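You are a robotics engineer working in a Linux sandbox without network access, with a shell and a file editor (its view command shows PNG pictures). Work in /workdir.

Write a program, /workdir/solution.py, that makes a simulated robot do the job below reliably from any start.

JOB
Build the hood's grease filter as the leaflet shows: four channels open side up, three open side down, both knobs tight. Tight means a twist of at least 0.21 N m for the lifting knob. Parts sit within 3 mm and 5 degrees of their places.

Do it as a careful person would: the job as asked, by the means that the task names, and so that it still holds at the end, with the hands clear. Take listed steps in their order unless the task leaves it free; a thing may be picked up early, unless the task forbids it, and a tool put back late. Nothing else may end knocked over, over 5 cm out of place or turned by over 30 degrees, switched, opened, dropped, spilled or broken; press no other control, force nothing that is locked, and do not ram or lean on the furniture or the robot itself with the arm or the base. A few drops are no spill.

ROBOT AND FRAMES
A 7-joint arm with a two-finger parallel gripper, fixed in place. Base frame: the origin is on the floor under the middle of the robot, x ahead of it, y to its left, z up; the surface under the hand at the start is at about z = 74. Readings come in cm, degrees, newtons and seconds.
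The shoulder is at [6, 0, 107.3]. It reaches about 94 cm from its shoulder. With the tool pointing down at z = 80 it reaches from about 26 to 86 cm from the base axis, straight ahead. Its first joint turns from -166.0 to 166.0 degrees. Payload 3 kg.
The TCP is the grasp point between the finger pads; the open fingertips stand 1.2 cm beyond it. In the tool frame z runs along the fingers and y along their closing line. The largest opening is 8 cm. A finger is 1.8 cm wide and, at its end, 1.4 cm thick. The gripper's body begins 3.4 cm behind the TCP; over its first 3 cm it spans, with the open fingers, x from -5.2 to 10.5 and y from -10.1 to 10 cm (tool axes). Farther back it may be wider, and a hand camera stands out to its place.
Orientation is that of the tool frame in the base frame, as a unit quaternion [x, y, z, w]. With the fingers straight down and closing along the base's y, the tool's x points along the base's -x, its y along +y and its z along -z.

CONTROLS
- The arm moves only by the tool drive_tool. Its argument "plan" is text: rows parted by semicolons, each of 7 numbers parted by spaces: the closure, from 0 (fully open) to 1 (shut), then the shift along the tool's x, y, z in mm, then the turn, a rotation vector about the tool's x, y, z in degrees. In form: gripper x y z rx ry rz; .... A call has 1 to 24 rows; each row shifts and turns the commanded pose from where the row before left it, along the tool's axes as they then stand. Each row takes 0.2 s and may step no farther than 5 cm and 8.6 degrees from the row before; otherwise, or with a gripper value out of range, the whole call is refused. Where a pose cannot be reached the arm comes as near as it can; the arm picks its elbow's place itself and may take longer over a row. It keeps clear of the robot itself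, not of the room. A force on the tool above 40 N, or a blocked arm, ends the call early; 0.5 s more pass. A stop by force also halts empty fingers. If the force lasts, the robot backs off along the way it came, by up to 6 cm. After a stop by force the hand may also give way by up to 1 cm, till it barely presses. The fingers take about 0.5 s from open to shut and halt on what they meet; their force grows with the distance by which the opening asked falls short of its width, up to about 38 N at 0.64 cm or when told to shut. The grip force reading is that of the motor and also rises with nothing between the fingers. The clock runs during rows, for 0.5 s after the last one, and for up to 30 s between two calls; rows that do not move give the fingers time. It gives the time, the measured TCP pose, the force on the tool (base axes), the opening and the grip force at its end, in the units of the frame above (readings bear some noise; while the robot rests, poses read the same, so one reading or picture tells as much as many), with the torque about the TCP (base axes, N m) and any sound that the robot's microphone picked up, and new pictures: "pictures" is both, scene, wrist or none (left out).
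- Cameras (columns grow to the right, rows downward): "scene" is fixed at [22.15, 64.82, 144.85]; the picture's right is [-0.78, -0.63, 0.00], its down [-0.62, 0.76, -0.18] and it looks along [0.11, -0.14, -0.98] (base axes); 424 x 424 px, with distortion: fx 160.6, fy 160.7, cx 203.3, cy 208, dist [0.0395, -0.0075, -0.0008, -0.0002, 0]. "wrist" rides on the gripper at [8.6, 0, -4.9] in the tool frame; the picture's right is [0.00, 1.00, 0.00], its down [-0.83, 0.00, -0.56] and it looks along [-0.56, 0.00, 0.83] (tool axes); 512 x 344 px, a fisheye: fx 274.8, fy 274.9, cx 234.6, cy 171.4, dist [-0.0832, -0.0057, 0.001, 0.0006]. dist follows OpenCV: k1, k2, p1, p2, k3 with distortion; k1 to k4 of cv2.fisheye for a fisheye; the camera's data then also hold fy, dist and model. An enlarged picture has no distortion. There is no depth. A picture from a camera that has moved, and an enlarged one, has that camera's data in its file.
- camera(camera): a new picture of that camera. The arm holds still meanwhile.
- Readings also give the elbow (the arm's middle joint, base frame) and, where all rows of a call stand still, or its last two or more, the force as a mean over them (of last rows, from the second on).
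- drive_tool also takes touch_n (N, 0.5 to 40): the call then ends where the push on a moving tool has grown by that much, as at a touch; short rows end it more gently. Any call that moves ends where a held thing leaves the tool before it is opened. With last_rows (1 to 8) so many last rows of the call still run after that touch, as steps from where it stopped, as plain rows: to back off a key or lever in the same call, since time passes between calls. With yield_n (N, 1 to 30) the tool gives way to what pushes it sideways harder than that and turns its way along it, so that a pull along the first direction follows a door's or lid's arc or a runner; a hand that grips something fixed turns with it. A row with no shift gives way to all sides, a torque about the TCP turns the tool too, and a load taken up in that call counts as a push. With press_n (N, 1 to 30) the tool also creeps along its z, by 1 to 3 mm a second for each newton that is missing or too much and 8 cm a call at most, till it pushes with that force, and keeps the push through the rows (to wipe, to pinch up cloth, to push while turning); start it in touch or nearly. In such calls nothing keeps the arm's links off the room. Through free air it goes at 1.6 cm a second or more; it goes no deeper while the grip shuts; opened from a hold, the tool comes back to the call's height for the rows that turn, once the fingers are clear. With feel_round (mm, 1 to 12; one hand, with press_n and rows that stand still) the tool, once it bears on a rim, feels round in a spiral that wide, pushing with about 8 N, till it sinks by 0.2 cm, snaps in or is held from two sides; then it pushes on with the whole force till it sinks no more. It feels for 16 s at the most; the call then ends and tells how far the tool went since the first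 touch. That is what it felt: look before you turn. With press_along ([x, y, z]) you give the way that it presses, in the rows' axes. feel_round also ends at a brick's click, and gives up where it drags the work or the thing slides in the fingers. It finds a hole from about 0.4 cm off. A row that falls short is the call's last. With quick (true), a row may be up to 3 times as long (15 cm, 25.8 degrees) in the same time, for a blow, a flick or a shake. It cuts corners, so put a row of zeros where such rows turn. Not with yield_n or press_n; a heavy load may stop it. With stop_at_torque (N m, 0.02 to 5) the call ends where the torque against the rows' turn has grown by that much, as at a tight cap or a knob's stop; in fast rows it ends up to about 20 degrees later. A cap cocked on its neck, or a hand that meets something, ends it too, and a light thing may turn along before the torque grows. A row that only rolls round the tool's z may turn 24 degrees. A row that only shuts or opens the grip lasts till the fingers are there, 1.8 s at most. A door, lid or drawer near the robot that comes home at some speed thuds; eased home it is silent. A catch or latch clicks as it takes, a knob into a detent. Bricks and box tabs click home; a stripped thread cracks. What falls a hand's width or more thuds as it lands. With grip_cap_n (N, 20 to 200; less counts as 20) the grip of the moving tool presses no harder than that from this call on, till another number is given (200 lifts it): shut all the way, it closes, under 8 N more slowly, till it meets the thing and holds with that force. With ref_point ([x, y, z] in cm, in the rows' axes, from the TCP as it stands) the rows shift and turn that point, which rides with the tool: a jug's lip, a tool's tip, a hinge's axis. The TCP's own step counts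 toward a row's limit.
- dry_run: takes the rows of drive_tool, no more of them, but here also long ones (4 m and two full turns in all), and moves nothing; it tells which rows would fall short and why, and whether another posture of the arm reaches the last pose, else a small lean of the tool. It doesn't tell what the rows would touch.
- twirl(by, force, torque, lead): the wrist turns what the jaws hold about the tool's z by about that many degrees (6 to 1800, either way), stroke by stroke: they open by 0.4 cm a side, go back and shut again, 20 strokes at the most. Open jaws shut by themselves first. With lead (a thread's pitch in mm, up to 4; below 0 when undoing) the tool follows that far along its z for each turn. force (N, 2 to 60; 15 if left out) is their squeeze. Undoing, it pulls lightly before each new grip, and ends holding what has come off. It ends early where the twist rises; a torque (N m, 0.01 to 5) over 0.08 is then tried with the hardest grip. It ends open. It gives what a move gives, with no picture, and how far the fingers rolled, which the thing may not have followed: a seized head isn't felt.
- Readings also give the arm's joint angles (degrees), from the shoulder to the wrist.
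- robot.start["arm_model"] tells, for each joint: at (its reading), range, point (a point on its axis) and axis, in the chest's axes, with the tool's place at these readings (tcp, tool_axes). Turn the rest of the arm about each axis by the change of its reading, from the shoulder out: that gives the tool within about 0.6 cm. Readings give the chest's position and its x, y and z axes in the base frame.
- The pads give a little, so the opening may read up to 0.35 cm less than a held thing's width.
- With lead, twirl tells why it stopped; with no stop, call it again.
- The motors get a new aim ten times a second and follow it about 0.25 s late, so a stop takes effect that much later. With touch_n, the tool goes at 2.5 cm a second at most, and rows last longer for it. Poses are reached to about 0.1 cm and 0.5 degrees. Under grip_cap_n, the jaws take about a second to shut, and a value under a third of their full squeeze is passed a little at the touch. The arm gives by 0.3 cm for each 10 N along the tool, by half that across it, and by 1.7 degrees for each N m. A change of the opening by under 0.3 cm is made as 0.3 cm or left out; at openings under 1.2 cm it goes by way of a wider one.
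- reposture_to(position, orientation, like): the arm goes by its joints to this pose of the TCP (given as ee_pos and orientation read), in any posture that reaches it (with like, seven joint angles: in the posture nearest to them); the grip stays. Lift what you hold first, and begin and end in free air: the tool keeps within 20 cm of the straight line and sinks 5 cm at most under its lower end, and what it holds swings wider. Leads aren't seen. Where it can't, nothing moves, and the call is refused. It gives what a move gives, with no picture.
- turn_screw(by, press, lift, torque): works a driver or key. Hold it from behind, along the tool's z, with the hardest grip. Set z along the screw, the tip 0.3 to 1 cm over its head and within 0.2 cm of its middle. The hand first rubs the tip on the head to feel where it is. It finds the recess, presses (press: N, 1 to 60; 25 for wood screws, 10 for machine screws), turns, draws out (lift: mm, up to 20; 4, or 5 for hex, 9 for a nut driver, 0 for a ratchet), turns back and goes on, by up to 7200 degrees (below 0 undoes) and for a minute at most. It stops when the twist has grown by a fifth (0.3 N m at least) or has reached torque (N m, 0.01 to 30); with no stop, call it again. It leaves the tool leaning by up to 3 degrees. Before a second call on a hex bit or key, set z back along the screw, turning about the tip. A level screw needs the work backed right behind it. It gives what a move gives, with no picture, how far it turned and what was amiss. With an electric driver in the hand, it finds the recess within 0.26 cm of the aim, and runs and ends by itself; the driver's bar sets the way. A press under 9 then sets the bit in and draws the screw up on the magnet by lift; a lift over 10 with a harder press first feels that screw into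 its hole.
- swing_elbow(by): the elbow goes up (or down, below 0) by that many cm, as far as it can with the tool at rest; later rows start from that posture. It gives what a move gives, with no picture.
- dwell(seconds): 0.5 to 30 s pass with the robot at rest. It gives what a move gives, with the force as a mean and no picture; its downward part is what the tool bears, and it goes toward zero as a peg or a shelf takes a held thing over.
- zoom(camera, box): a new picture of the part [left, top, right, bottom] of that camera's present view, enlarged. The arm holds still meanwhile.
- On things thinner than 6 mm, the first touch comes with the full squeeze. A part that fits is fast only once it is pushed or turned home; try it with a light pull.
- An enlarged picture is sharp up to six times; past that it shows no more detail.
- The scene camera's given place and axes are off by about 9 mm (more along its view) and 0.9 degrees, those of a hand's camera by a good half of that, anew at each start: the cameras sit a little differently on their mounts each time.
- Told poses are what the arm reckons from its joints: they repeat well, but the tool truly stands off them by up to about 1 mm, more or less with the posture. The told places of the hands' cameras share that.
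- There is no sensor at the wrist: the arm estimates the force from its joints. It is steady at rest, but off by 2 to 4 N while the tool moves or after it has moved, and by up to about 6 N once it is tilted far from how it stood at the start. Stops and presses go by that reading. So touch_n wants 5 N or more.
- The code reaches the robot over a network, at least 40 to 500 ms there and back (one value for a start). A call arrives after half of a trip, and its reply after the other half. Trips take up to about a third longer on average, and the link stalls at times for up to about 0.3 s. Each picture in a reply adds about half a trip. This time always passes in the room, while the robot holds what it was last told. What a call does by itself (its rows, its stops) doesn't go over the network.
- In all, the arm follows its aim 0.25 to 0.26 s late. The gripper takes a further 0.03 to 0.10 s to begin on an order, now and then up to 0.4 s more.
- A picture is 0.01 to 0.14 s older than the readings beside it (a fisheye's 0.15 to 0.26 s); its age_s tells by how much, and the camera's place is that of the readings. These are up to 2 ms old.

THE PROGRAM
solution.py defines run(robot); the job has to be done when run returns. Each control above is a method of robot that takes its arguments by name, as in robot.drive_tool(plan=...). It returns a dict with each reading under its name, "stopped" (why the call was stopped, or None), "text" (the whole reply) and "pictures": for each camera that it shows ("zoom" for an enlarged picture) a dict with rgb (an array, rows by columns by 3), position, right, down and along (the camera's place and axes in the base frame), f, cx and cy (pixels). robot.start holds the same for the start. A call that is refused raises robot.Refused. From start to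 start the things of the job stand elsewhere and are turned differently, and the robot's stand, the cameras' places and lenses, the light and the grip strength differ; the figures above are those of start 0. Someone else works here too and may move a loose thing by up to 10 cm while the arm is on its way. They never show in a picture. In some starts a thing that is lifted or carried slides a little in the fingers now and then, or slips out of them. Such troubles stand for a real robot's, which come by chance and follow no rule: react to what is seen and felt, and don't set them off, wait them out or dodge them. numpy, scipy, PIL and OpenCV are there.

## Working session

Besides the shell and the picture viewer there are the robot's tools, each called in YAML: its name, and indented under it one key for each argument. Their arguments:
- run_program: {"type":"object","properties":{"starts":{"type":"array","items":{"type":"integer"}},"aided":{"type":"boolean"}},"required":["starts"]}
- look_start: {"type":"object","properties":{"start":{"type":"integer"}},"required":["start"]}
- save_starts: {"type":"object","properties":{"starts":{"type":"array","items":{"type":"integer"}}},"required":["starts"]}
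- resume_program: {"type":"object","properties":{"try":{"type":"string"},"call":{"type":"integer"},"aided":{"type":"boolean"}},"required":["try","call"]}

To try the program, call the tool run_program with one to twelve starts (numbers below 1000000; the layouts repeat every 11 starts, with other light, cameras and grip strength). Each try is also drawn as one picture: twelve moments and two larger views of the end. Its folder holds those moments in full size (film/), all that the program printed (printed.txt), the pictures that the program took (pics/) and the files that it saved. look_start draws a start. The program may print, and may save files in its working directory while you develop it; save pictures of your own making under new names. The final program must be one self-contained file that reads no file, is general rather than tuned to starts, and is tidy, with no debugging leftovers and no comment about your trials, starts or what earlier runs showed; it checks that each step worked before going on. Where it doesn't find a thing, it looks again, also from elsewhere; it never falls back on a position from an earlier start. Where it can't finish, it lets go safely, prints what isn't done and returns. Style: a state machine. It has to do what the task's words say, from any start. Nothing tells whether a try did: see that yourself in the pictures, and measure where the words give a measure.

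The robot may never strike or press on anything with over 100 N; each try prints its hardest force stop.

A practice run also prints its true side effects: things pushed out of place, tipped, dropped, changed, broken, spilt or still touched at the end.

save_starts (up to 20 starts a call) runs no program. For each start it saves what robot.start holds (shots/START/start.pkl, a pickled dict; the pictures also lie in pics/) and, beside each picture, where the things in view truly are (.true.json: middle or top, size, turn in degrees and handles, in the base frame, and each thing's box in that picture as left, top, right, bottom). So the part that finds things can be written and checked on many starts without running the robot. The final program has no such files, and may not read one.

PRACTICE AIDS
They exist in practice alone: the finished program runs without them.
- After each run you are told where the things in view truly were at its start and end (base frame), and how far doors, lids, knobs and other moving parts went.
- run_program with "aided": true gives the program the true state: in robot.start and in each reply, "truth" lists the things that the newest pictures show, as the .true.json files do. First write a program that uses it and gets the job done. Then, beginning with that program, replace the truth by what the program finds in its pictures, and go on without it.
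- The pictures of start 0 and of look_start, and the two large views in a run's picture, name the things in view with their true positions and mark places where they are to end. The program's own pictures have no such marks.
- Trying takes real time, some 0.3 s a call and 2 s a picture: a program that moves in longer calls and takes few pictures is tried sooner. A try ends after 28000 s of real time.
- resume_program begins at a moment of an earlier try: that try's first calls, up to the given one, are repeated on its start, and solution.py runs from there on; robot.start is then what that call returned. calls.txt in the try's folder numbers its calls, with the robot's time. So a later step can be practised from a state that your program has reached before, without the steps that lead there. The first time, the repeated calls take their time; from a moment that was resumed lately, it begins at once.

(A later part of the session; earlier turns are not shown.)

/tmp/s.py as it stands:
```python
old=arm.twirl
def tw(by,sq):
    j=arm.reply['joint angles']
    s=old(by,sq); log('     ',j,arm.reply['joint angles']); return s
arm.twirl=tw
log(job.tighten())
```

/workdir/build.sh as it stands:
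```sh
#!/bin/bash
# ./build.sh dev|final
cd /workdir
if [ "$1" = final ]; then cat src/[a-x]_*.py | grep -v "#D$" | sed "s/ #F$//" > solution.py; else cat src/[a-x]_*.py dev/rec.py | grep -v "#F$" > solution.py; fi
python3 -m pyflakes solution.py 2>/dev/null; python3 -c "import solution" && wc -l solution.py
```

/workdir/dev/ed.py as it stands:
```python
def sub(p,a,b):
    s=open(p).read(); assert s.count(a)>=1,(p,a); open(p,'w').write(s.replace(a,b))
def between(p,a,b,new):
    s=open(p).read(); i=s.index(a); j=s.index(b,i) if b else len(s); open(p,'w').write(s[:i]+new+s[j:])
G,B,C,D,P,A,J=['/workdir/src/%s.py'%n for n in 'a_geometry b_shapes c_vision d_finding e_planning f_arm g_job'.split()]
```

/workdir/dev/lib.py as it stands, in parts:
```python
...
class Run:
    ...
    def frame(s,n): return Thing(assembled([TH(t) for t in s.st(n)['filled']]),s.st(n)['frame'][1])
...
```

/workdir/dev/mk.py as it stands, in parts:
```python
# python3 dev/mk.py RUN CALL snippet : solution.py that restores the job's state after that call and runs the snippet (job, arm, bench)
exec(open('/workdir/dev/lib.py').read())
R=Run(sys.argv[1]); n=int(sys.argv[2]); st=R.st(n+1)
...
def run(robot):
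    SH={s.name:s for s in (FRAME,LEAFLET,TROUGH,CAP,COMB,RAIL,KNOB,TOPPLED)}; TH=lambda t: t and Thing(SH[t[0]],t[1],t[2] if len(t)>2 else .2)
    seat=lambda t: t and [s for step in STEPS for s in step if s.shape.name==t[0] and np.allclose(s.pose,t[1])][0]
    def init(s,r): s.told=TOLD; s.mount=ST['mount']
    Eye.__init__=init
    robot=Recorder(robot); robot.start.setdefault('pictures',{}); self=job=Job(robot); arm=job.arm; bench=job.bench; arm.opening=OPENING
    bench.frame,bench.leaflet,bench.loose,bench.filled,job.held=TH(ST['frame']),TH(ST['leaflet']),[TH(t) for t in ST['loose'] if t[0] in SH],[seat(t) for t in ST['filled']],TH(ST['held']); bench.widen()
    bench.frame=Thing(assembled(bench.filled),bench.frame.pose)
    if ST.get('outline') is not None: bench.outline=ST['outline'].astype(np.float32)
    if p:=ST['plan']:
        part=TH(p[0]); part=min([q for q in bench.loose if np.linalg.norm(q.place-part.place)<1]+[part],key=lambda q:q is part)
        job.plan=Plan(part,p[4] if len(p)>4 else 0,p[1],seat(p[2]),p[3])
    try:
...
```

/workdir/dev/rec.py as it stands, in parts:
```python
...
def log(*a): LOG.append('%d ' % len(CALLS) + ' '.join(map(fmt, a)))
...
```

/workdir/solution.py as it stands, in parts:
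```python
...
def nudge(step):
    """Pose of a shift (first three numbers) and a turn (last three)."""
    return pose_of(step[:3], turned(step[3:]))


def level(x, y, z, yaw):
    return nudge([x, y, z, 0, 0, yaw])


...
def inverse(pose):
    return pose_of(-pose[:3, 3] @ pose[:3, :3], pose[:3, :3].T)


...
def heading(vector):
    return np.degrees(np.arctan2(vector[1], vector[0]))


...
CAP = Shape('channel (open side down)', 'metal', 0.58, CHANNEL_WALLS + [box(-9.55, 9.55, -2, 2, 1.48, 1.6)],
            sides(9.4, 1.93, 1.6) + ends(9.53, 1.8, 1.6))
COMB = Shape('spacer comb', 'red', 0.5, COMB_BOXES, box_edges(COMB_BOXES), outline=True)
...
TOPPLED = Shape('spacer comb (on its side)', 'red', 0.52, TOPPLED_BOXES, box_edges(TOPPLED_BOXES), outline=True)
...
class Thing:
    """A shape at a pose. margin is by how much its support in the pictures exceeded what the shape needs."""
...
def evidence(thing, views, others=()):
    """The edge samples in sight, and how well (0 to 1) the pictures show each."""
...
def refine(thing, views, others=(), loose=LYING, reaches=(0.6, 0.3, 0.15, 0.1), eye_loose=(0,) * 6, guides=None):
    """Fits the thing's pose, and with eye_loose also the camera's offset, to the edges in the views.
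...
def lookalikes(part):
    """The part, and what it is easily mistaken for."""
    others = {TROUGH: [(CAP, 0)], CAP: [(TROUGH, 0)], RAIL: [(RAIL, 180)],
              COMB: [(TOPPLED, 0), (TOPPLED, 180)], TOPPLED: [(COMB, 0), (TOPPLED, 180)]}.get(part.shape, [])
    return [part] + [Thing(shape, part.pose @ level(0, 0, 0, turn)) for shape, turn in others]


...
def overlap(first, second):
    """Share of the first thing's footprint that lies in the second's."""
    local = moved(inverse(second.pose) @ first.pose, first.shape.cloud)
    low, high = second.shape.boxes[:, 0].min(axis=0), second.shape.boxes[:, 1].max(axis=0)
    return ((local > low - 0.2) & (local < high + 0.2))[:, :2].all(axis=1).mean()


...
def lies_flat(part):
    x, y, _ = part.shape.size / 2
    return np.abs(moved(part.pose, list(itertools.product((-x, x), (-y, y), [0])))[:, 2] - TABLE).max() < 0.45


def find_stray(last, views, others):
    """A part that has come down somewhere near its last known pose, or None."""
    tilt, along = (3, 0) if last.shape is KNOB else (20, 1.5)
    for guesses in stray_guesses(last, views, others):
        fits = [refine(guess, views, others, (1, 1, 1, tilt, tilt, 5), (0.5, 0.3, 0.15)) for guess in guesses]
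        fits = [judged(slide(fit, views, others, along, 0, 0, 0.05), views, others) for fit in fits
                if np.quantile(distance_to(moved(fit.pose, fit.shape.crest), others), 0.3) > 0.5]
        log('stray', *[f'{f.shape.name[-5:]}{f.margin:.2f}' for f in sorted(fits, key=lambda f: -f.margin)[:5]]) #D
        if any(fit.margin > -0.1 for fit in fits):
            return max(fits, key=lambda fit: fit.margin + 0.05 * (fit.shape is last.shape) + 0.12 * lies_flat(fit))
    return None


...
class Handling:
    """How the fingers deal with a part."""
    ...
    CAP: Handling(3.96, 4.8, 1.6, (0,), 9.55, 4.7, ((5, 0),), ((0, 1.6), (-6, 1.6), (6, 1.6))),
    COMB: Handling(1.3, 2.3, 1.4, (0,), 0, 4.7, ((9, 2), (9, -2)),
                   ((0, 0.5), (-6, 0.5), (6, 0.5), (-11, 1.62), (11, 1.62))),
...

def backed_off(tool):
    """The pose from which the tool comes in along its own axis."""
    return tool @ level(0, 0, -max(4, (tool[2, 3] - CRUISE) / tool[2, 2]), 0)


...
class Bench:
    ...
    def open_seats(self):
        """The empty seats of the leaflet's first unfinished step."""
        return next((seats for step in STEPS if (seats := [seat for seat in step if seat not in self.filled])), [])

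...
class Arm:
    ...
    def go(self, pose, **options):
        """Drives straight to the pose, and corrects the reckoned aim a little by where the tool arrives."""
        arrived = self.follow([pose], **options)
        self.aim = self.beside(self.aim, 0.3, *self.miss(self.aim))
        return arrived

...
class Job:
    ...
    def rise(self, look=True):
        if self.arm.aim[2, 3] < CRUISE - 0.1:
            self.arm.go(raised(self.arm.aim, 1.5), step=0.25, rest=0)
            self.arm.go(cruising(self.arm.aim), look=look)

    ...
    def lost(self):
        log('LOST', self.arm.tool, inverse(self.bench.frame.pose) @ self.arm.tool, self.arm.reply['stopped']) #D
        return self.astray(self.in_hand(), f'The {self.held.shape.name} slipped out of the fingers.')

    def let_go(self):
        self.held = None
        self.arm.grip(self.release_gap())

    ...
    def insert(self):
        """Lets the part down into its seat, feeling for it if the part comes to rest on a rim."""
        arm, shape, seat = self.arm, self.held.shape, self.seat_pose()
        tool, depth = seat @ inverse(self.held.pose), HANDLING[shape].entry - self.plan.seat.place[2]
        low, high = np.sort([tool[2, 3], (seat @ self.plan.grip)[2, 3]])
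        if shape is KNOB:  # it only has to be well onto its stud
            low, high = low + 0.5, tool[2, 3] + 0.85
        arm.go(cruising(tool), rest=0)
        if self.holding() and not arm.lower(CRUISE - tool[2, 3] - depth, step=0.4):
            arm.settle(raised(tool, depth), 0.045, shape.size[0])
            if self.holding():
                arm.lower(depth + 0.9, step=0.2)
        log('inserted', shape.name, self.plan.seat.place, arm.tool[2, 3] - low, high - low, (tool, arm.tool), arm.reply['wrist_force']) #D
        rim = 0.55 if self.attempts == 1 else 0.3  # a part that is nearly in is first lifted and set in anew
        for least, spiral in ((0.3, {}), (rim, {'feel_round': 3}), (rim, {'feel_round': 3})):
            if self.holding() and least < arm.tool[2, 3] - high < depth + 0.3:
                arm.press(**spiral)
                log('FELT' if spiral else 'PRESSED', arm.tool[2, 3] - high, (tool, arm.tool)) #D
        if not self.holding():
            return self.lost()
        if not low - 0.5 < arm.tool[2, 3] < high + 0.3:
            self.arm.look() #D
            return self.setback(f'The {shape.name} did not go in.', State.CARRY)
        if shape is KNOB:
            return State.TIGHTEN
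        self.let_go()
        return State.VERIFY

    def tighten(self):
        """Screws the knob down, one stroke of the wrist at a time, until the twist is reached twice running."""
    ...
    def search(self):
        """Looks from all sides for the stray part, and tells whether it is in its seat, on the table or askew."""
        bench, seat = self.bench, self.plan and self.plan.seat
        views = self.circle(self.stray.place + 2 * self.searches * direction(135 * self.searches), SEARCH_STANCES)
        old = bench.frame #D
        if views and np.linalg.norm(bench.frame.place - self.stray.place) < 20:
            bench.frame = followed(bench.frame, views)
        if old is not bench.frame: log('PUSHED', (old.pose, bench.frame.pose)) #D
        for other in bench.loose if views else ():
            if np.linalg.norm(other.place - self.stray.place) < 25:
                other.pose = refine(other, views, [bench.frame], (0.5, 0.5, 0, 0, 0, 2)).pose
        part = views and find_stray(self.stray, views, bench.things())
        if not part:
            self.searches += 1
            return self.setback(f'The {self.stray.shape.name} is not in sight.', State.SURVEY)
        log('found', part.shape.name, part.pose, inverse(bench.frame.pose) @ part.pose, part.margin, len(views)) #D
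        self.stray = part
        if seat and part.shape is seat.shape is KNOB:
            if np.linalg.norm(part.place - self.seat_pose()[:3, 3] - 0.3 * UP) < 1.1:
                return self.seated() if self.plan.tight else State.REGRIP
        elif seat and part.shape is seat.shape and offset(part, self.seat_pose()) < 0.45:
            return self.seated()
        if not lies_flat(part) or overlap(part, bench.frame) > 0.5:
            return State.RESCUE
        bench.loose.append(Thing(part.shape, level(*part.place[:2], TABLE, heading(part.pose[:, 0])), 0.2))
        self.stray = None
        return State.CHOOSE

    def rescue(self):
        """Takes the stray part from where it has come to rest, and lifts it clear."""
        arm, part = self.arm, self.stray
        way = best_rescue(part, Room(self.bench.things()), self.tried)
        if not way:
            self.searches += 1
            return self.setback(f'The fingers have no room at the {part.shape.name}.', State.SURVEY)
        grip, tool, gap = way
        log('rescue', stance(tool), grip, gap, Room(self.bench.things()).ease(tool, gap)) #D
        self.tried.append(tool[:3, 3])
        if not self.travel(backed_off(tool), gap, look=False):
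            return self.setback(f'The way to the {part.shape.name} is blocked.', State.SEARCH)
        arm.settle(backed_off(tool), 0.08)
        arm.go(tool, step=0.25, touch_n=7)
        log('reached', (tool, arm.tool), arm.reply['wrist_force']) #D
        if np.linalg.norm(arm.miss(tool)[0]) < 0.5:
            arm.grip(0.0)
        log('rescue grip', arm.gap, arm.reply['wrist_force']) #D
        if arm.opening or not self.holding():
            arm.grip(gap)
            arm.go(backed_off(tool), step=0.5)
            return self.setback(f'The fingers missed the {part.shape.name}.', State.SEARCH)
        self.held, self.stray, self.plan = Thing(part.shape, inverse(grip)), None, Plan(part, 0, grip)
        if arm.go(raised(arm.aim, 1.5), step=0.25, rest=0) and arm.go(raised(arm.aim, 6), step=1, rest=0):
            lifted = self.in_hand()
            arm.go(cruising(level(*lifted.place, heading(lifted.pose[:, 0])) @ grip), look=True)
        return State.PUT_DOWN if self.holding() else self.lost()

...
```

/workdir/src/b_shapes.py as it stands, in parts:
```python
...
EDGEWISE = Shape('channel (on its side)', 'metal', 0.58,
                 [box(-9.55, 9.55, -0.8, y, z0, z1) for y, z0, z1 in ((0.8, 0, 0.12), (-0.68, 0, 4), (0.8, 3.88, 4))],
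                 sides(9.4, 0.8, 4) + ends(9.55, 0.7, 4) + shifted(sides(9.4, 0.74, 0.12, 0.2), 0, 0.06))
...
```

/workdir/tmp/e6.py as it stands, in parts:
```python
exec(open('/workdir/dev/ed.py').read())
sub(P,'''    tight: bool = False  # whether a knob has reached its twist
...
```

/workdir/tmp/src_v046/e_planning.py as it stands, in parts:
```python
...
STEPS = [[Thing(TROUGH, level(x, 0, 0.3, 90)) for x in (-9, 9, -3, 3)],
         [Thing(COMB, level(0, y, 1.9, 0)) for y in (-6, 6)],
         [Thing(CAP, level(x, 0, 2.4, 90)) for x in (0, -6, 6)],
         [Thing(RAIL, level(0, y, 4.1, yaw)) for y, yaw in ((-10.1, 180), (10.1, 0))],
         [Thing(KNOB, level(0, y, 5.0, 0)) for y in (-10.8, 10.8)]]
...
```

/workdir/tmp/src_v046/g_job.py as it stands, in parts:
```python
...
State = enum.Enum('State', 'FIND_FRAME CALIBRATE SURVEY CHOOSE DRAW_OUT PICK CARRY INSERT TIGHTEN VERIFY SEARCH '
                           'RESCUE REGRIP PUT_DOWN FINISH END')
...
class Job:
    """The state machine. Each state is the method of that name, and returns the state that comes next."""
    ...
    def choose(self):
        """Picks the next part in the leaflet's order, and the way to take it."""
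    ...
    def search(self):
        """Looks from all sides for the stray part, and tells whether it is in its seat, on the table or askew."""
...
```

View /workdir/tmp/a.png

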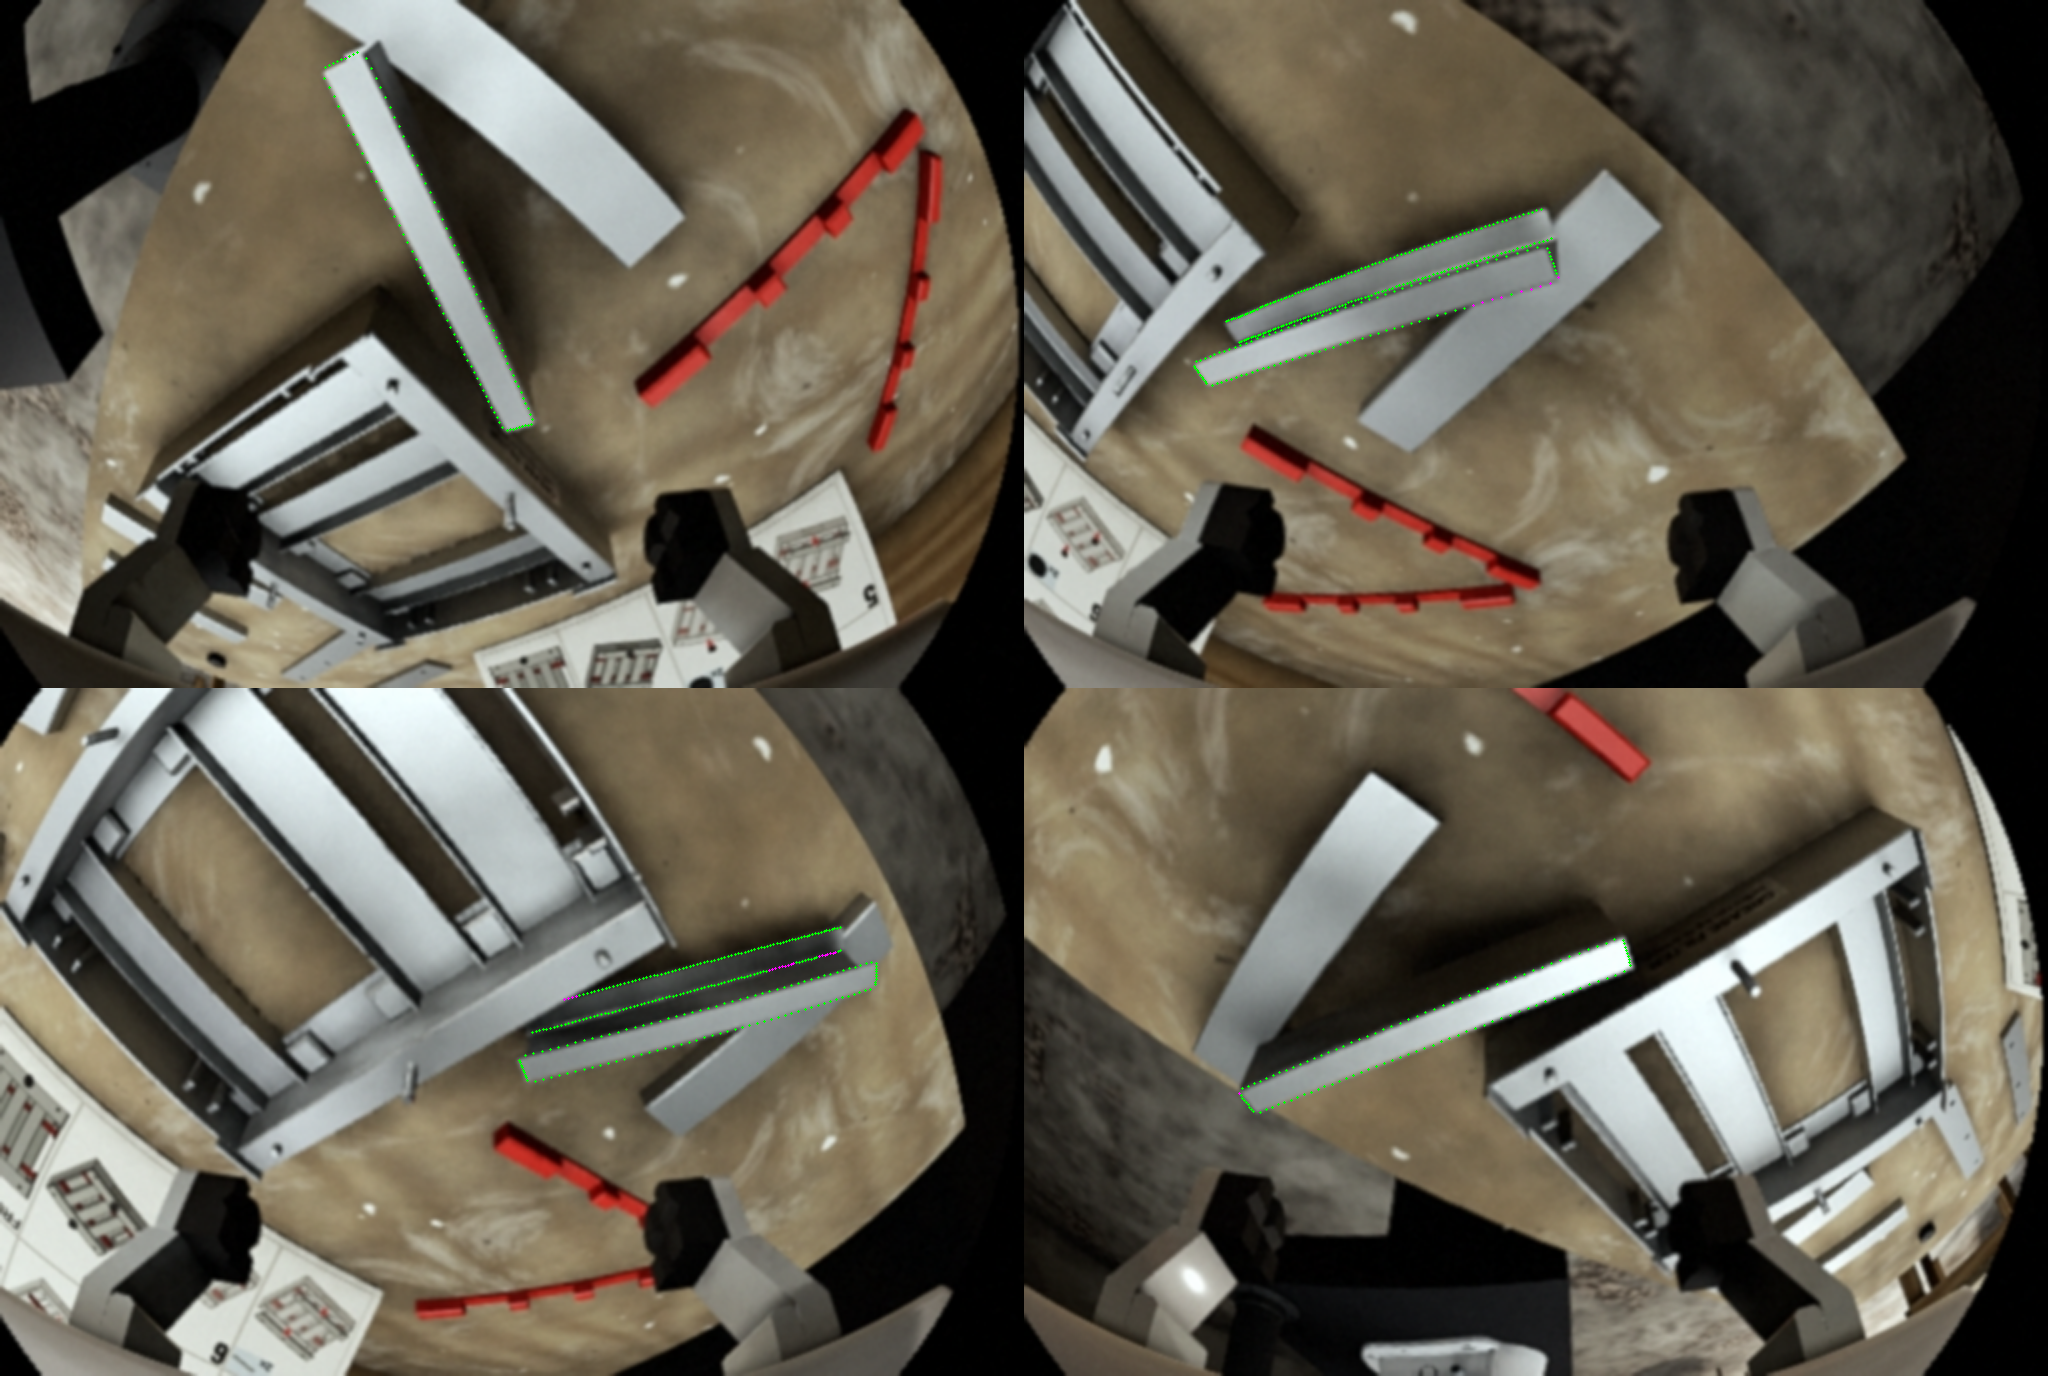

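```bash
cd /workdir; python3 - <<'E'
exec(open('/workdir/dev/ed.py').read())
sub(P,"""    COMB: Handling(1.3,""","""    EDGEWISE: Handling(1.55, 2.6, 4.2, (0,), 0, 4.7, (), ()),
    COMB: Handling(1.3,""")
sub(P,"""def backed_off(tool):""","""def as_tipped(part, shape):
    \"\"\"A channel on its side as the flat one that it becomes when it is tilted past its balance and let go.\"\"\"
    side, tilt = (1, 38) if shape is CAP else (-1, 25)
    return Thing(shape, part.pose @ nudge([0, 0.8 * side, 0, tilt * side, 0, 0]) @ level(0, 2 * side, 0, 0))


def backed_off(tool):""")
sub(J,"""        if not lies_flat(part) or overlap(part, bench.frame) > 0.5:""","""        if part.shape is EDGEWISE or not lies_flat(part) or overlap(part, bench.frame) > 0.5:""")
sub(J,"""        self.held, self.stray, self.plan = Thing(part.shape, inverse(grip))""","""        if part.shape is EDGEWISE:
            part = as_tipped(part, self.bench.open_seats()[0].shape)
            grip = inverse(part.pose) @ self.stray.pose @ grip
        self.held, self.stray, self.plan = Thing(part.shape, inverse(grip))""")
sub(J,"""        self.let_go()
        self.rise(look=False)
        self.setbacks += 0.5""","""        self.let_go()
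        arm.go(arm.aim @ level(0, 0, -2, 0), step=0.25, rest=0)
        self.rise(look=False)
        self.setbacks += 0.5""")
sub(D,"""def find_stray(last, views, others):""","""def open_side(part, views, others):
    \"\"\"A channel on its side, facing so that the views show the most of its lower wall.\"\"\"
    fits = [refine(guess, views, others, (1, 1, 1, 20, 20, 5), (0.5, 0.3, 0.15)) for guess in lookalikes(part)]
    return max(fits, key=lambda fit: evidence(fit, views, others)[1].sum())


def find_stray(last, views, others):""")
sub(D,"""            return max(fits, key=lambda fit: fit.margin + 0.05 * (fit.shape is last.shape) + 0.12 * lies_flat(fit))
""","""            part = max(fits, key=lambda fit: fit.margin + 0.05 * (fit.shape is last.shape) + 0.12 * lies_flat(fit))
            return open_side(part, views, others) if part.shape is EDGEWISE else part
""")
sub('/workdir/dev/lib.py',"KNOB,TOPPLED)}","KNOB,TOPPLED,EDGEWISE)}")
sub('/workdir/dev/mk.py',"KNOB,TOPPLED)}","KNOB,TOPPLED,EDGEWISE)}")
E
cat > tmp/s1.py <<'E'
arm.opening=0.0
bench.frame=Thing(bench.frame.shape,level(29.67,43.59,74,heading(bench.frame.pose[:,0])))
job.run(job.lost())
E
python3 dev/mk.py 047_start84 107 tmp/s1.py; tail -22 solution.py | cut -c1-200; sed -n 136,143p runs/046_start84/calls.txt
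```

```text
['run', 'carry', 'travel', 'cross'] 3 channel (open side up) [-0.08, 63.32, 84.03]
        log('real time', time.time() - s.t0, 'robot time', CALLS[-1][2].get('time_s') if CALLS else 0, traceback.format_exc())
        open('log.txt', 'w').write('\n'.join(LOG) + '\n'); pickle.dump((s.start, CALLS), open('data.pkl', 'wb'))

ST={'state':['run','carry','travel','cross'],'mount':np.array([[0.0076424119557643045, -0.8267367528896057, -0.5625370520783938, 8.368019434679674], [0.9999530403718916, 0.0029659381488100836, 0.00922
def run(robot):
    SH={s.name:s for s in (FRAME,LEAFLET,TROUGH,CAP,COMB,RAIL,KNOB,TOPPLED,EDGEWISE)}; TH=lambda t: t and Thing(SH[t[0]],t[1],t[2] if len(t)>2 else .2)
    seat=lambda t: t and [s for step in STEPS for s in step if s.shape.name==t[0] and np.allclose(s.pose,t[1])][0]
    def init(s,r): s.told=TOLD; s.mount=ST['mount']
    Eye.__init__=init
    robot=Recorder(robot); robot.start.setdefault('pictures',{}); self=job=Job(robot); arm=job.arm; bench=job.bench; arm.opening=OPENING
    bench.frame,bench.leaflet,bench.loose,bench.filled,job.held=TH(ST['frame']),TH(ST['leaflet']),[TH(t) for t in ST['loose'] if t[0] in SH],[seat(t) for t in ST['filled']],TH(ST['held']); bench.widen
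    bench.frame=Thing(assembled(bench.filled),bench.frame.pose)
    if ST.get('outline') is not None: bench.outline=ST['outline'].astype(np.float32)
    if p:=ST['plan']:
        part=TH(p[0]); part=min([q for q in bench.loose if np.linalg.norm(q.place-part.place)<1]+[part],key=lambda q:q is part)
        job.plan=Plan(part,p[4] if len(p)>4 else 0,p[1],seat(p[2]),p[3])
    try:
        arm.opening=0.0
        bench.frame=Thing(bench.frame.shape,level(29.67,43.59,74,heading(bench.frame.pose[:,0])))
        job.run(job.lost())
        
    finally: robot.save()
136 378.6 s drive_tool
137 381.0 s drive_tool
138 384.8 s drive_tool
139 387.3 s drive_tool
140 391.1 s drive_tool
141 393.6 s drive_tool
142 397.5 s drive_tool
143 405.9 s drive_tool
```

```bash
cd /workdir; cat > tmp/s1.py <<'E'
arm.opening=0.0
bench.frame=Thing(bench.frame.shape,level(29.67,43.59,74,heading(bench.frame.pose[:,0])))
job.choose=lambda: State.END if len(bench.filled)==4 else Job.choose(job)
job.run(job.lost())
E
python3 dev/mk.py 047_start84 107 tmp/s1.py
```

```text
['run', 'carry', 'travel', 'cross'] 3 channel (open side up) [-0.08, 63.32, 84.03]
```

resume_program:
  try: "046_start84"
  call: 139

```text
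start 84: the program ran to its end; ended at 1008 s after 177 calls; force stops 0; side effects: none; picture: runs/048_start84/film.png
truly, at the start (base frame, cm): 
truly, at the end (base frame, cm):
```

```bash
cd /workdir; cat $(ls -d runs/* | tail -1)/log.txt | cut -c1-230
```

```text
0 LOST [19.21 45.54 92.93 -121.03 133.08 0.18] [-8.26 6.71 18.93 -84.48 158.79 0.13] None
0 SETBACK The channel (open side up) slipped out of the fingers.
0 == SEARCH 3
6 stray e up)-0.24 e up)-0.26 e up)-0.27 e up)-0.27 e up)-0.27
6 SETBACK The channel (open side up) is not in sight.
6 == SURVEY 3
14 parts 0.86  rail[60.6 28.2]0.36 down)[47.6 13.5]0.36  comb[12.6 70.9]0.29  comb[18.5 83.7]0.28  rail[70.7 34.2]0.27 down)[ 4.  55.2]0.25  knob[66.4  8.7]0.18  knob[50.4  2.3]0.18
14 == CHOOSE 3
14 == SEARCH 3
20 stray e up)-0.26 e up)-0.26 e up)-0.29 e up)-0.29 e up)-0.29
20 SETBACK The channel (open side up) is not in sight.
20 == SURVEY 3
26 untwist [14.00 -44.00 38.80 157.20 29.10 63.10 -23.80]
31 parts 0.77 down)[37.  22.8]0.35  rail[60.6 28.2]0.35 down)[47.5 13.4]0.35  comb[12.6 71. ]0.30  comb[18.5 83.9]0.22  rail[70.7 34.3]0.21  knob[50.4  2.2]0.19  knob[66.5  8.7]0.18 down)[ 4.  55.2]0.18
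31 == CHOOSE 3
31 == SEARCH 3
37 stray e up)-0.05 e up)-0.14 down)-0.16 side)-0.19 down)-0.21
37 found channel (open side up) [25.85 44.18 77.76 -59.61 34.55 -54.40] [-3.08 2.34 3.76 -51.83 50.70 -79.14] -0.05 6
37 == RESCUE 3
37 SETBACK The fingers have no room at the channel (open side up).
37 == SURVEY 3
44 parts 0.77 down)[37.  22.8]0.36  rail[60.6 28.2]0.36 down)[47.5 13.5]0.34  comb[12.5 71. ]0.30  comb[18.5 83.9]0.24  rail[70.7 34.3]0.22  knob[66.4  8.7]0.19 down)[ 4.  55.2]0.18  knob[50.3  2.3]0.18 e up)[-23.3  68.3]0.02
44 == CHOOSE 3
44 == PICK 3
45 again channel (open side up) d[2.21 0.44 0.00 0.00 0.00 10.01] -0.32
45 SETBACK The channel (open side up) is not where it was.
45 == SURVEY 3
45 untwist [85.00 55.10 36.00 79.20 -35.10 56.80 -6.30]
53 parts 0.77 down)[37.  22.8]0.36  rail[60.6 28.2]0.35 down)[47.5 13.5]0.34  comb[12.6 71. ]0.30  comb[18.5 83.8]0.24  rail[70.6 34.2]0.22  knob[66.4  8.7]0.19 down)[ 4.1 55.2]0.18  knob[50.3  2.3]0.18 e up)[-23.2  68.3]0.02
53 == CHOOSE 3
53 == SEARCH 3
55 untwist [30.70 13.30 37.70 127.70 -12.10 42.40 103.10]
62 stray e up)0.02 down)-0.10 side)-0.14 down)-0.17 down)-0.18
62 found channel (open side up) [21.25 41.79 76.43 10.97 5.50 -64.18] [-8.26 2.44 2.43 12.72 2.79 -92.60] 0.02 6
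62 == RESCUE 3
62 rescue [22.97 42.29 78.20 227.45 6.02 -9.96] [0.00 1.94 1.60 180.00 0.00 0.00] 1.45 0.64
67 reached d[-0.00 -0.04 0.07 -0.10 -0.01 -0.02] [-0.70 -0.60 1.40]
68 rescue grip 0.00 [-0.80 -0.60 1.40]
70 SETBACK The fingers missed the channel (open side up).
70 == SEARCH 3
76 stray e up)0.07 e up)0.02 e up)-0.02 down)-0.11 down)-0.16
76 found channel (open side up) [20.93 41.69 76.06 8.41 9.73 -63.43] [-8.58 2.51 2.06 11.18 7.80 -91.84] 0.07 6
76 == RESCUE 3
76 rescue [21.68 44.41 78.21 225.77 1.91 -12.06] [-2.50 1.94 1.60 180.00 0.00 0.00] 1.45 0.71
80 reached d[0.01 -0.05 0.08 0.01 0.18 -0.23] [-0.20 -2.00 2.30]
81 rescue grip 0.00 [-0.10 -2.00 2.30]
83 SETBACK The fingers missed the channel (open side up).
83 == SEARCH 3
85 untwist [141.40 11.40 -68.40 136.30 16.40 40.70 83.70]
92 stray e up)0.08 e up)0.05 e up)-0.01 e up)-0.04 side)-0.09
92 found channel (open side up) [20.76 41.66 75.86 11.32 9.54 -61.96] [-8.75 2.56 1.86 14.11 6.83 -90.33] 0.08 6
92 == RESCUE 3
92 rescue [20.24 46.44 78.72 224.76 4.53 -13.34] [-5.00 1.94 1.60 180.00 0.00 0.00] 1.45 1.23
96 reached d[-0.01 0.05 0.05 -0.04 -0.11 0.01] [-0.50 -0.90 2.10]
97 rescue grip 0.00 [-0.50 -0.90 2.10]
99 SETBACK The fingers missed the channel (open side up).
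99 == SEARCH 3
101 untwist [121.40 6.00 -48.40 136.80 7.20 39.40 89.90]
108 stray e up)0.09 e up)0.01 e up)0.00 side)-0.08 down)-0.13
108 found channel (open side up) [20.70 41.70 75.79 10.83 10.39 -61.56] [-8.78 2.62 1.79 13.82 7.83 -89.92] 0.09 6
108 == RESCUE 3
108 rescue [22.40 42.38 77.69 228.87 3.72 -1.81] [-0.25 1.94 1.76 179.01 0.00 18.82] 1.45 0.45
112 reached d[-0.06 0.03 -0.12 0.04 0.06 -0.13] [-0.90 -0.50 1.70]
113 rescue grip 0.00 [-0.90 -0.40 1.70]
115 SETBACK The fingers missed the channel (open side up).
115 == SEARCH 3
121 stray e up)-0.01 e up)-0.01 down)-0.12 side)-0.14 down)-0.15
121 found channel (open side up) [21.13 40.76 76.24 0.97 -0.16 -62.45] [-8.85 1.59 2.24 0.95 -0.42 -90.99] -0.01 6
121 == RESCUE 3
121 rescue [23.99 39.42 77.86 232.08 0.86 -0.34] [2.50 1.94 1.60 180.00 0.00 0.00] 1.45 0.53
125 reached d[-0.06 0.04 0.05 -0.02 -0.03 -0.04] [0.10 0.20 1.40]
126 rescue grip 0.00 [-0.30 0.80 1.50]
128 SETBACK The fingers missed the channel (open side up).
128 == SEARCH 3
130 untwist [109.70 3.90 -37.60 138.00 3.90 39.20 92.30]
137 stray e up)0.05 e up)0.03 e up)0.01 down)0.01 e up)-0.00
137 found channel (open side up) [22.06 39.78 74.97 0.89 2.20 -63.97] [-8.51 0.29 0.97 1.49 2.03 -92.51] 0.05 6
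137 == RESCUE 3
137 rescue [23.52 40.68 77.05 230.39 11.49 9.85] [-0.25 1.94 2.11 179.01 0.00 18.82] 1.95 -0.05
141 reached d[0.01 0.07 0.03 -0.09 0.15 -0.17] [-0.80 -0.20 0.30]
142 rescue grip 0.16 [-2.00 0.70 -1.20]
145 == PUT_DOWN 3
145 park [24.96 69.57 74.00 0.00 0.00 -60.00]
148 parked d[0.12 -0.08 -0.63 -0.20 -0.21 -0.19] 0.16
152 == CHOOSE 3
152 == PICK 3
153 again channel (open side up) d[0.12 0.14 0.00 0.00 0.00 0.19] 0.37
155 again channel (open side up) d[0.03 0.00 0.00 0.00 0.00 0.16] 0.33
158 gripped 0.18 39.20 d[-0.00 -0.01 0.08 -0.10 -0.06 0.10]
160 held d[-0.02 -0.01 0.11 -0.12 -0.06 0.07] 0.77
160 == CARRY 3
161 held d[-0.02 0.01 0.09 -0.10 -0.06 0.02] 0.80
161 frame d[0.54 -0.06 0.00 0.00 0.00 -0.44] [0.79]
161 == INSERT 3
173 inserted channel (open side up) [3.00 0.00 0.30] 0.05 0.09 d[-0.01 -0.05 -0.05 -0.20 0.12 0.09] [-1.40 -0.30 2.20]
174 == VERIFY 3
177 verify 2 d[-0.21 0.03 0.02 -1.57 0.10 -0.21] 0.23 0.84
177 == CHOOSE 4
177 real time 554.70 robot time 1008.40 NoneType: None
```

resume_program:
  try: "046_start84"
  call: 134

```text
start 84: the program ran to its end; ended at 499 s after 50 calls; force stops 0; side effects: none; picture: runs/049_start84/film.png
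truly, at the start (base frame, cm): 
truly, at the end (base frame, cm):
```

```bash
cd /workdir; cat $(ls -d runs/* | tail -1)/log.txt | cut -c1-230
```

```text
0 LOST [10.70 51.37 80.66 160.77 20.69 -4.43] [-12.95 15.90 6.66 161.94 -19.70 -10.64] None
0 SETBACK The channel (open side up) slipped out of the fingers.
2 == SEARCH 3
9 stray side)0.26 side)0.23 side)0.20 side)0.17 side)0.17
9 found channel (on its side) [10.01 51.84 74.96 -7.69 0.28 -166.36] [-13.33 16.64 0.96 7.33 -2.15 164.78] 0.00 6
9 == RESCUE 3
9 rescue [10.39 51.87 79.14 288.32 0.81 -5.20] [-0.00 -0.00 4.20 0.00 180.00 0.00] 2.80 0.89
12 reached d[-0.05 0.01 -0.06 0.06 -0.13 0.14] [1.50 0.10 2.00]
13 rescue grip 1.52 [1.20 -0.80 2.80]
16 == PUT_DOWN 3
16 park [1.84 63.57 74.00 0.00 0.00 30.00]
20 parked d[-0.07 0.04 -0.12 0.21 -0.26 -0.21] 1.52
24 == CHOOSE 3
24 == PICK 3
26 again channel (open side up) d[0.08 0.58 0.00 0.00 0.00 -0.50] 0.31
28 again channel (open side up) d[-0.01 -0.01 0.00 0.00 0.00 -0.06] 0.25
31 gripped 0.18 39.30 d[0.07 0.03 -0.03 0.02 -0.36 -0.11]
33 held d[0.03 0.05 0.01 0.00 -0.36 0.10] 0.63
33 == CARRY 3
34 held d[0.03 0.03 0.01 -0.03 -0.36 -0.01] 0.81
34 frame d[0.07 -0.04 0.00 0.00 0.00 -0.25] [0.73]
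34 == INSERT 3
46 inserted channel (open side up) [3.00 0.00 0.30] 0.02 0.02 d[0.02 -0.01 -0.02 0.09 -0.11 -0.20] [-1.00 0.60 1.90]
47 == VERIFY 3
50 verify 2 d[-0.01 0.02 0.10 -1.55 0.18 0.05] 0.13 0.87
50 == CHOOSE 4
50 real time 118.12 robot time 499.30 NoneType: None
```

```bash
cd /workdir; cat > tmp/s2.py <<'E'
arm.opening=0.0
bench.frame=Thing(bench.frame.shape,level(29.67,43.59,74,heading(bench.frame.pose[:,0])))
bench.filled+= [s for s in STEPS[0]+STEPS[1] if s not in bench.filled]
def ch():
    p=bench.loose.pop(); job.stray=p; job.search(); return State.END
job.choose=ch
job.run(job.lost())
E
python3 dev/mk.py 047_start84 107 tmp/s2.py; python3 - <<'E'
import glob,re
for f in sorted(glob.glob('/workdir/runs/0[2-4]*/log.txt')):
    if '048_' in f: continue
    L=open(f).read().split('\n')
    for i,l in enumerate(L):
        if ' found ' in l and i+1<len(L) and 'RESCUE' in ' '.join(L[i+1:i+3]):
            nxt=[x for x in L[i+1:i+9] if 'rescue grip' in x or 'SETBACK' in x]
            print(f.split('/')[-2],re.sub(r'\[.*?\] ','',l,1)[:100],'|',nxt[0][:40] if nxt else '')
E
```

```text
['run', 'carry', 'travel', 'cross'] 3 channel (open side up) [-0.08, 63.32, 84.03]
033_start0 76 found channel (open side up) [-5.67 7.66 3.70 7.96 11.43 -121.44] 0.31 6 | 83 rescue grip 0.17 [1.80 0.70 0.90]
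033_start1 85 found channel (open side up) [3.01 0.22 1.32 -2.47 -8.17 48.12] 0.28 6 | 92 rescue grip 3.95 [0.20 1.30 -0.10]
033_start2 127 found spacer comb [0.92 7.58 3.50 4.66 28.23 -150.68] 0.33 6 | 133 rescue grip 1.34 [1.10 0.80 1.80]
033_start3 119 found channel (open side up) [-10.99 -3.15 3.55 -25.29 8.93 -100.01] 0.25 6 | 124 rescue grip 0.18 [-0.40 -1.20 1.30]
033_start3 347 found end rail [5.41 6.47 4.19 0.33 -0.06 -7.79] 0.24 6 | 351 rescue grip 3.56 [-0.10 0.00 0.60]
033_start4 78 found channel (open side up) [-5.49 15.72 2.63 -21.30 -2.90 -159.49] 0.35 6 | 84 rescue grip 0.20 [0.50 0.70 1.90]
033_start6 259 found channel (open side down) [5.92 -4.95 2.96 -11.25 -9.12 -89.59] 0.15 6 | 263 rescue grip 3.94 [-1.90 0.80 -0.40]
033_start6 313 found end rail [-5.05 -5.55 4.15 0.20 -0.49 179.69] 0.25 6 | 320 rescue grip 3.56 [-0.80 0.00 0.50]
033_start7 129 found channel (open side up) [0.49 0.05 3.36 -35.57 37.15 -65.10] 0.16 6 | 133 rescue grip 0.18 [-1.30 1.70 -2.80]
033_start7 261 found channel (open side down) [-4.91 -10.90 4.10 -0.84 1.31 -115.70] 0.08 6 | 265 rescue grip 3.94 [0.80 0.60 -2.00]
033_start8 121 found channel (open side up) [-4.27 14.30 4.10 -8.64 -23.18 -42.12] 0.13 6 | 125 rescue grip 0.18 [-0.20 4.10 1.90]
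033_start9 235 found channel (open side down) [5.64 -1.20 3.26 -4.36 -4.61 -92.44] 0.21 6 | 240 rescue grip 4.05 [0.00 0.50 1.20]
035_start34 372 found lifting knob [0.32 -11.42 4.99 -0.17 -0.79 48.62] 0.18 6 | 376 rescue grip 2.92 [1.60 0.30 1.40]
035_start34 387 found lifting knob [2.74 -13.31 4.99 -0.08 -0.56 38.30] 0.18 6 | 392 rescue grip 2.86 [2.60 0.70 1.20]
035_start34 405 found lifting knob [5.03 -15.07 5.00 -0.64 -0.88 41.37] 0.15 6 | 410 rescue grip 2.89 [-1.10 0.60 1.00]
035_start34 439 found lifting knob [26.48 -11.49 5.02 -1.68 -0.26 39.94] 0.19 6 | 444 rescue grip 2.86 [0.20 -1.10 1.40]
035_start34 467 found lifting knob [38.84 -14.44 5.02 -0.34 -0.09 49.92] 0.18 6 | 471 rescue grip 2.92 [0.50 -0.90 0.80]
035_start40 369 found lifting knob [-0.43 -10.21 5.02 -0.16 -0.50 -32.88] 0.18 6 | 373 rescue grip 2.84 [-0.20 -0.10 0.40]
035_start40 402 found lifting knob [-4.91 -29.85 4.99 -0.68 0.60 -36.86] 0.18 6 | 407 rescue grip 2.90 [0.50 0.40 -0.20]
035_start40 427 found lifting knob [1.32 -32.68 5.01 -0.86 1.56 -28.27] 0.18 6 | 431 rescue grip 2.84 [1.30 0.20 0.10]
035_start40 449 found lifting knob [6.55 -35.68 4.91 0.58 0.23 -29.18] 0.18 6 | 453 rescue grip 2.84 [-1.00 1.30 0.40]
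035_start43 371 found lifting knob [-1.90 -12.90 5.22 0.39 -0.65 46.58] 0.08 5 | 375 rescue grip 2.89 [0.80 -1.00 2.10]
035_start43 390 found lifting knob [-19.83 -11.77 5.24 -0.25 -0.47 44.88] 0.13 6 | 397 rescue grip 2.89 [1.50 -0.50 1.50]
035_start43 418 found lifting knob [-26.77 -4.47 5.24 0.92 -0.58 47.52] 0.17 6 | 423 rescue grip 2.86 [0.10 0.50 1.30]
044_start68 340 found end rail [0.18 -10.19 4.53 -2.35 12.63 179.38] 0.23 6 | 345 rescue grip 3.65 [-1.50 2.20 1.00]
049_start84 9 found channel (on its side) [-13.33 16.64 0.96 7.33 -2.15 164.78] 0.00 6 | 13 rescue grip 1.52 [1.20 -0.80 2.80]<stdin>:8: DeprecationWarning: 'count' is passed as positional argument
```

resume_program:
  try: "046_start84"
  call: 134

```text
start 84: the program ran to its end; ended at 479 s after 32 calls; force stops 0; side effects: none; picture: runs/050_start84/film.png
truly, at the start (base frame, cm): 
truly, at the end (base frame, cm):
```

```bash
cd /workdir; cat $(ls -d runs/* | tail -1)/log.txt | cut -c1-230
```

```text
0 LOST [10.70 51.37 80.66 160.77 20.69 -4.43] [-12.95 15.90 6.66 161.94 -19.70 -10.64] None
0 SETBACK The channel (open side up) slipped out of the fingers.
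2 == SEARCH 6
9 stray side)0.26 side)0.26 side)0.21 side)0.16 side)0.16
9 found channel (on its side) [10.00 51.84 74.95 -7.70 0.22 -166.35] [-13.33 16.65 0.95 7.35 -2.09 164.78] 0.00 6
9 == RESCUE 6
9 rescue [10.39 51.88 79.13 288.32 0.77 -5.21] [-0.00 -0.00 4.20 0.00 180.00 0.00] 2.80 0.89
12 reached d[-0.07 0.04 -0.06 0.08 0.12 0.37] [1.20 -0.30 1.90]
13 rescue grip 1.52 [1.50 -0.80 1.60]
16 == PUT_DOWN 6
16 park [-1.10 60.58 74.00 0.00 0.00 30.00]
20 parked d[-0.04 -0.09 -0.03 0.33 -0.03 -0.06] 1.52
24 == CHOOSE 6
24 untwist [66.10 74.20 64.70 66.30 -61.10 112.50 95.30]
32 stray down)0.34 down)0.34 down)0.34 down)0.34 down)0.34
32 found channel (open side down) [-0.39 59.29 74.02 1.58 0.50 30.19] [-18.90 28.16 0.02 1.64 0.10 1.65] 0.34 6
32 real time 101.22 robot time 478.70 NoneType: None
```

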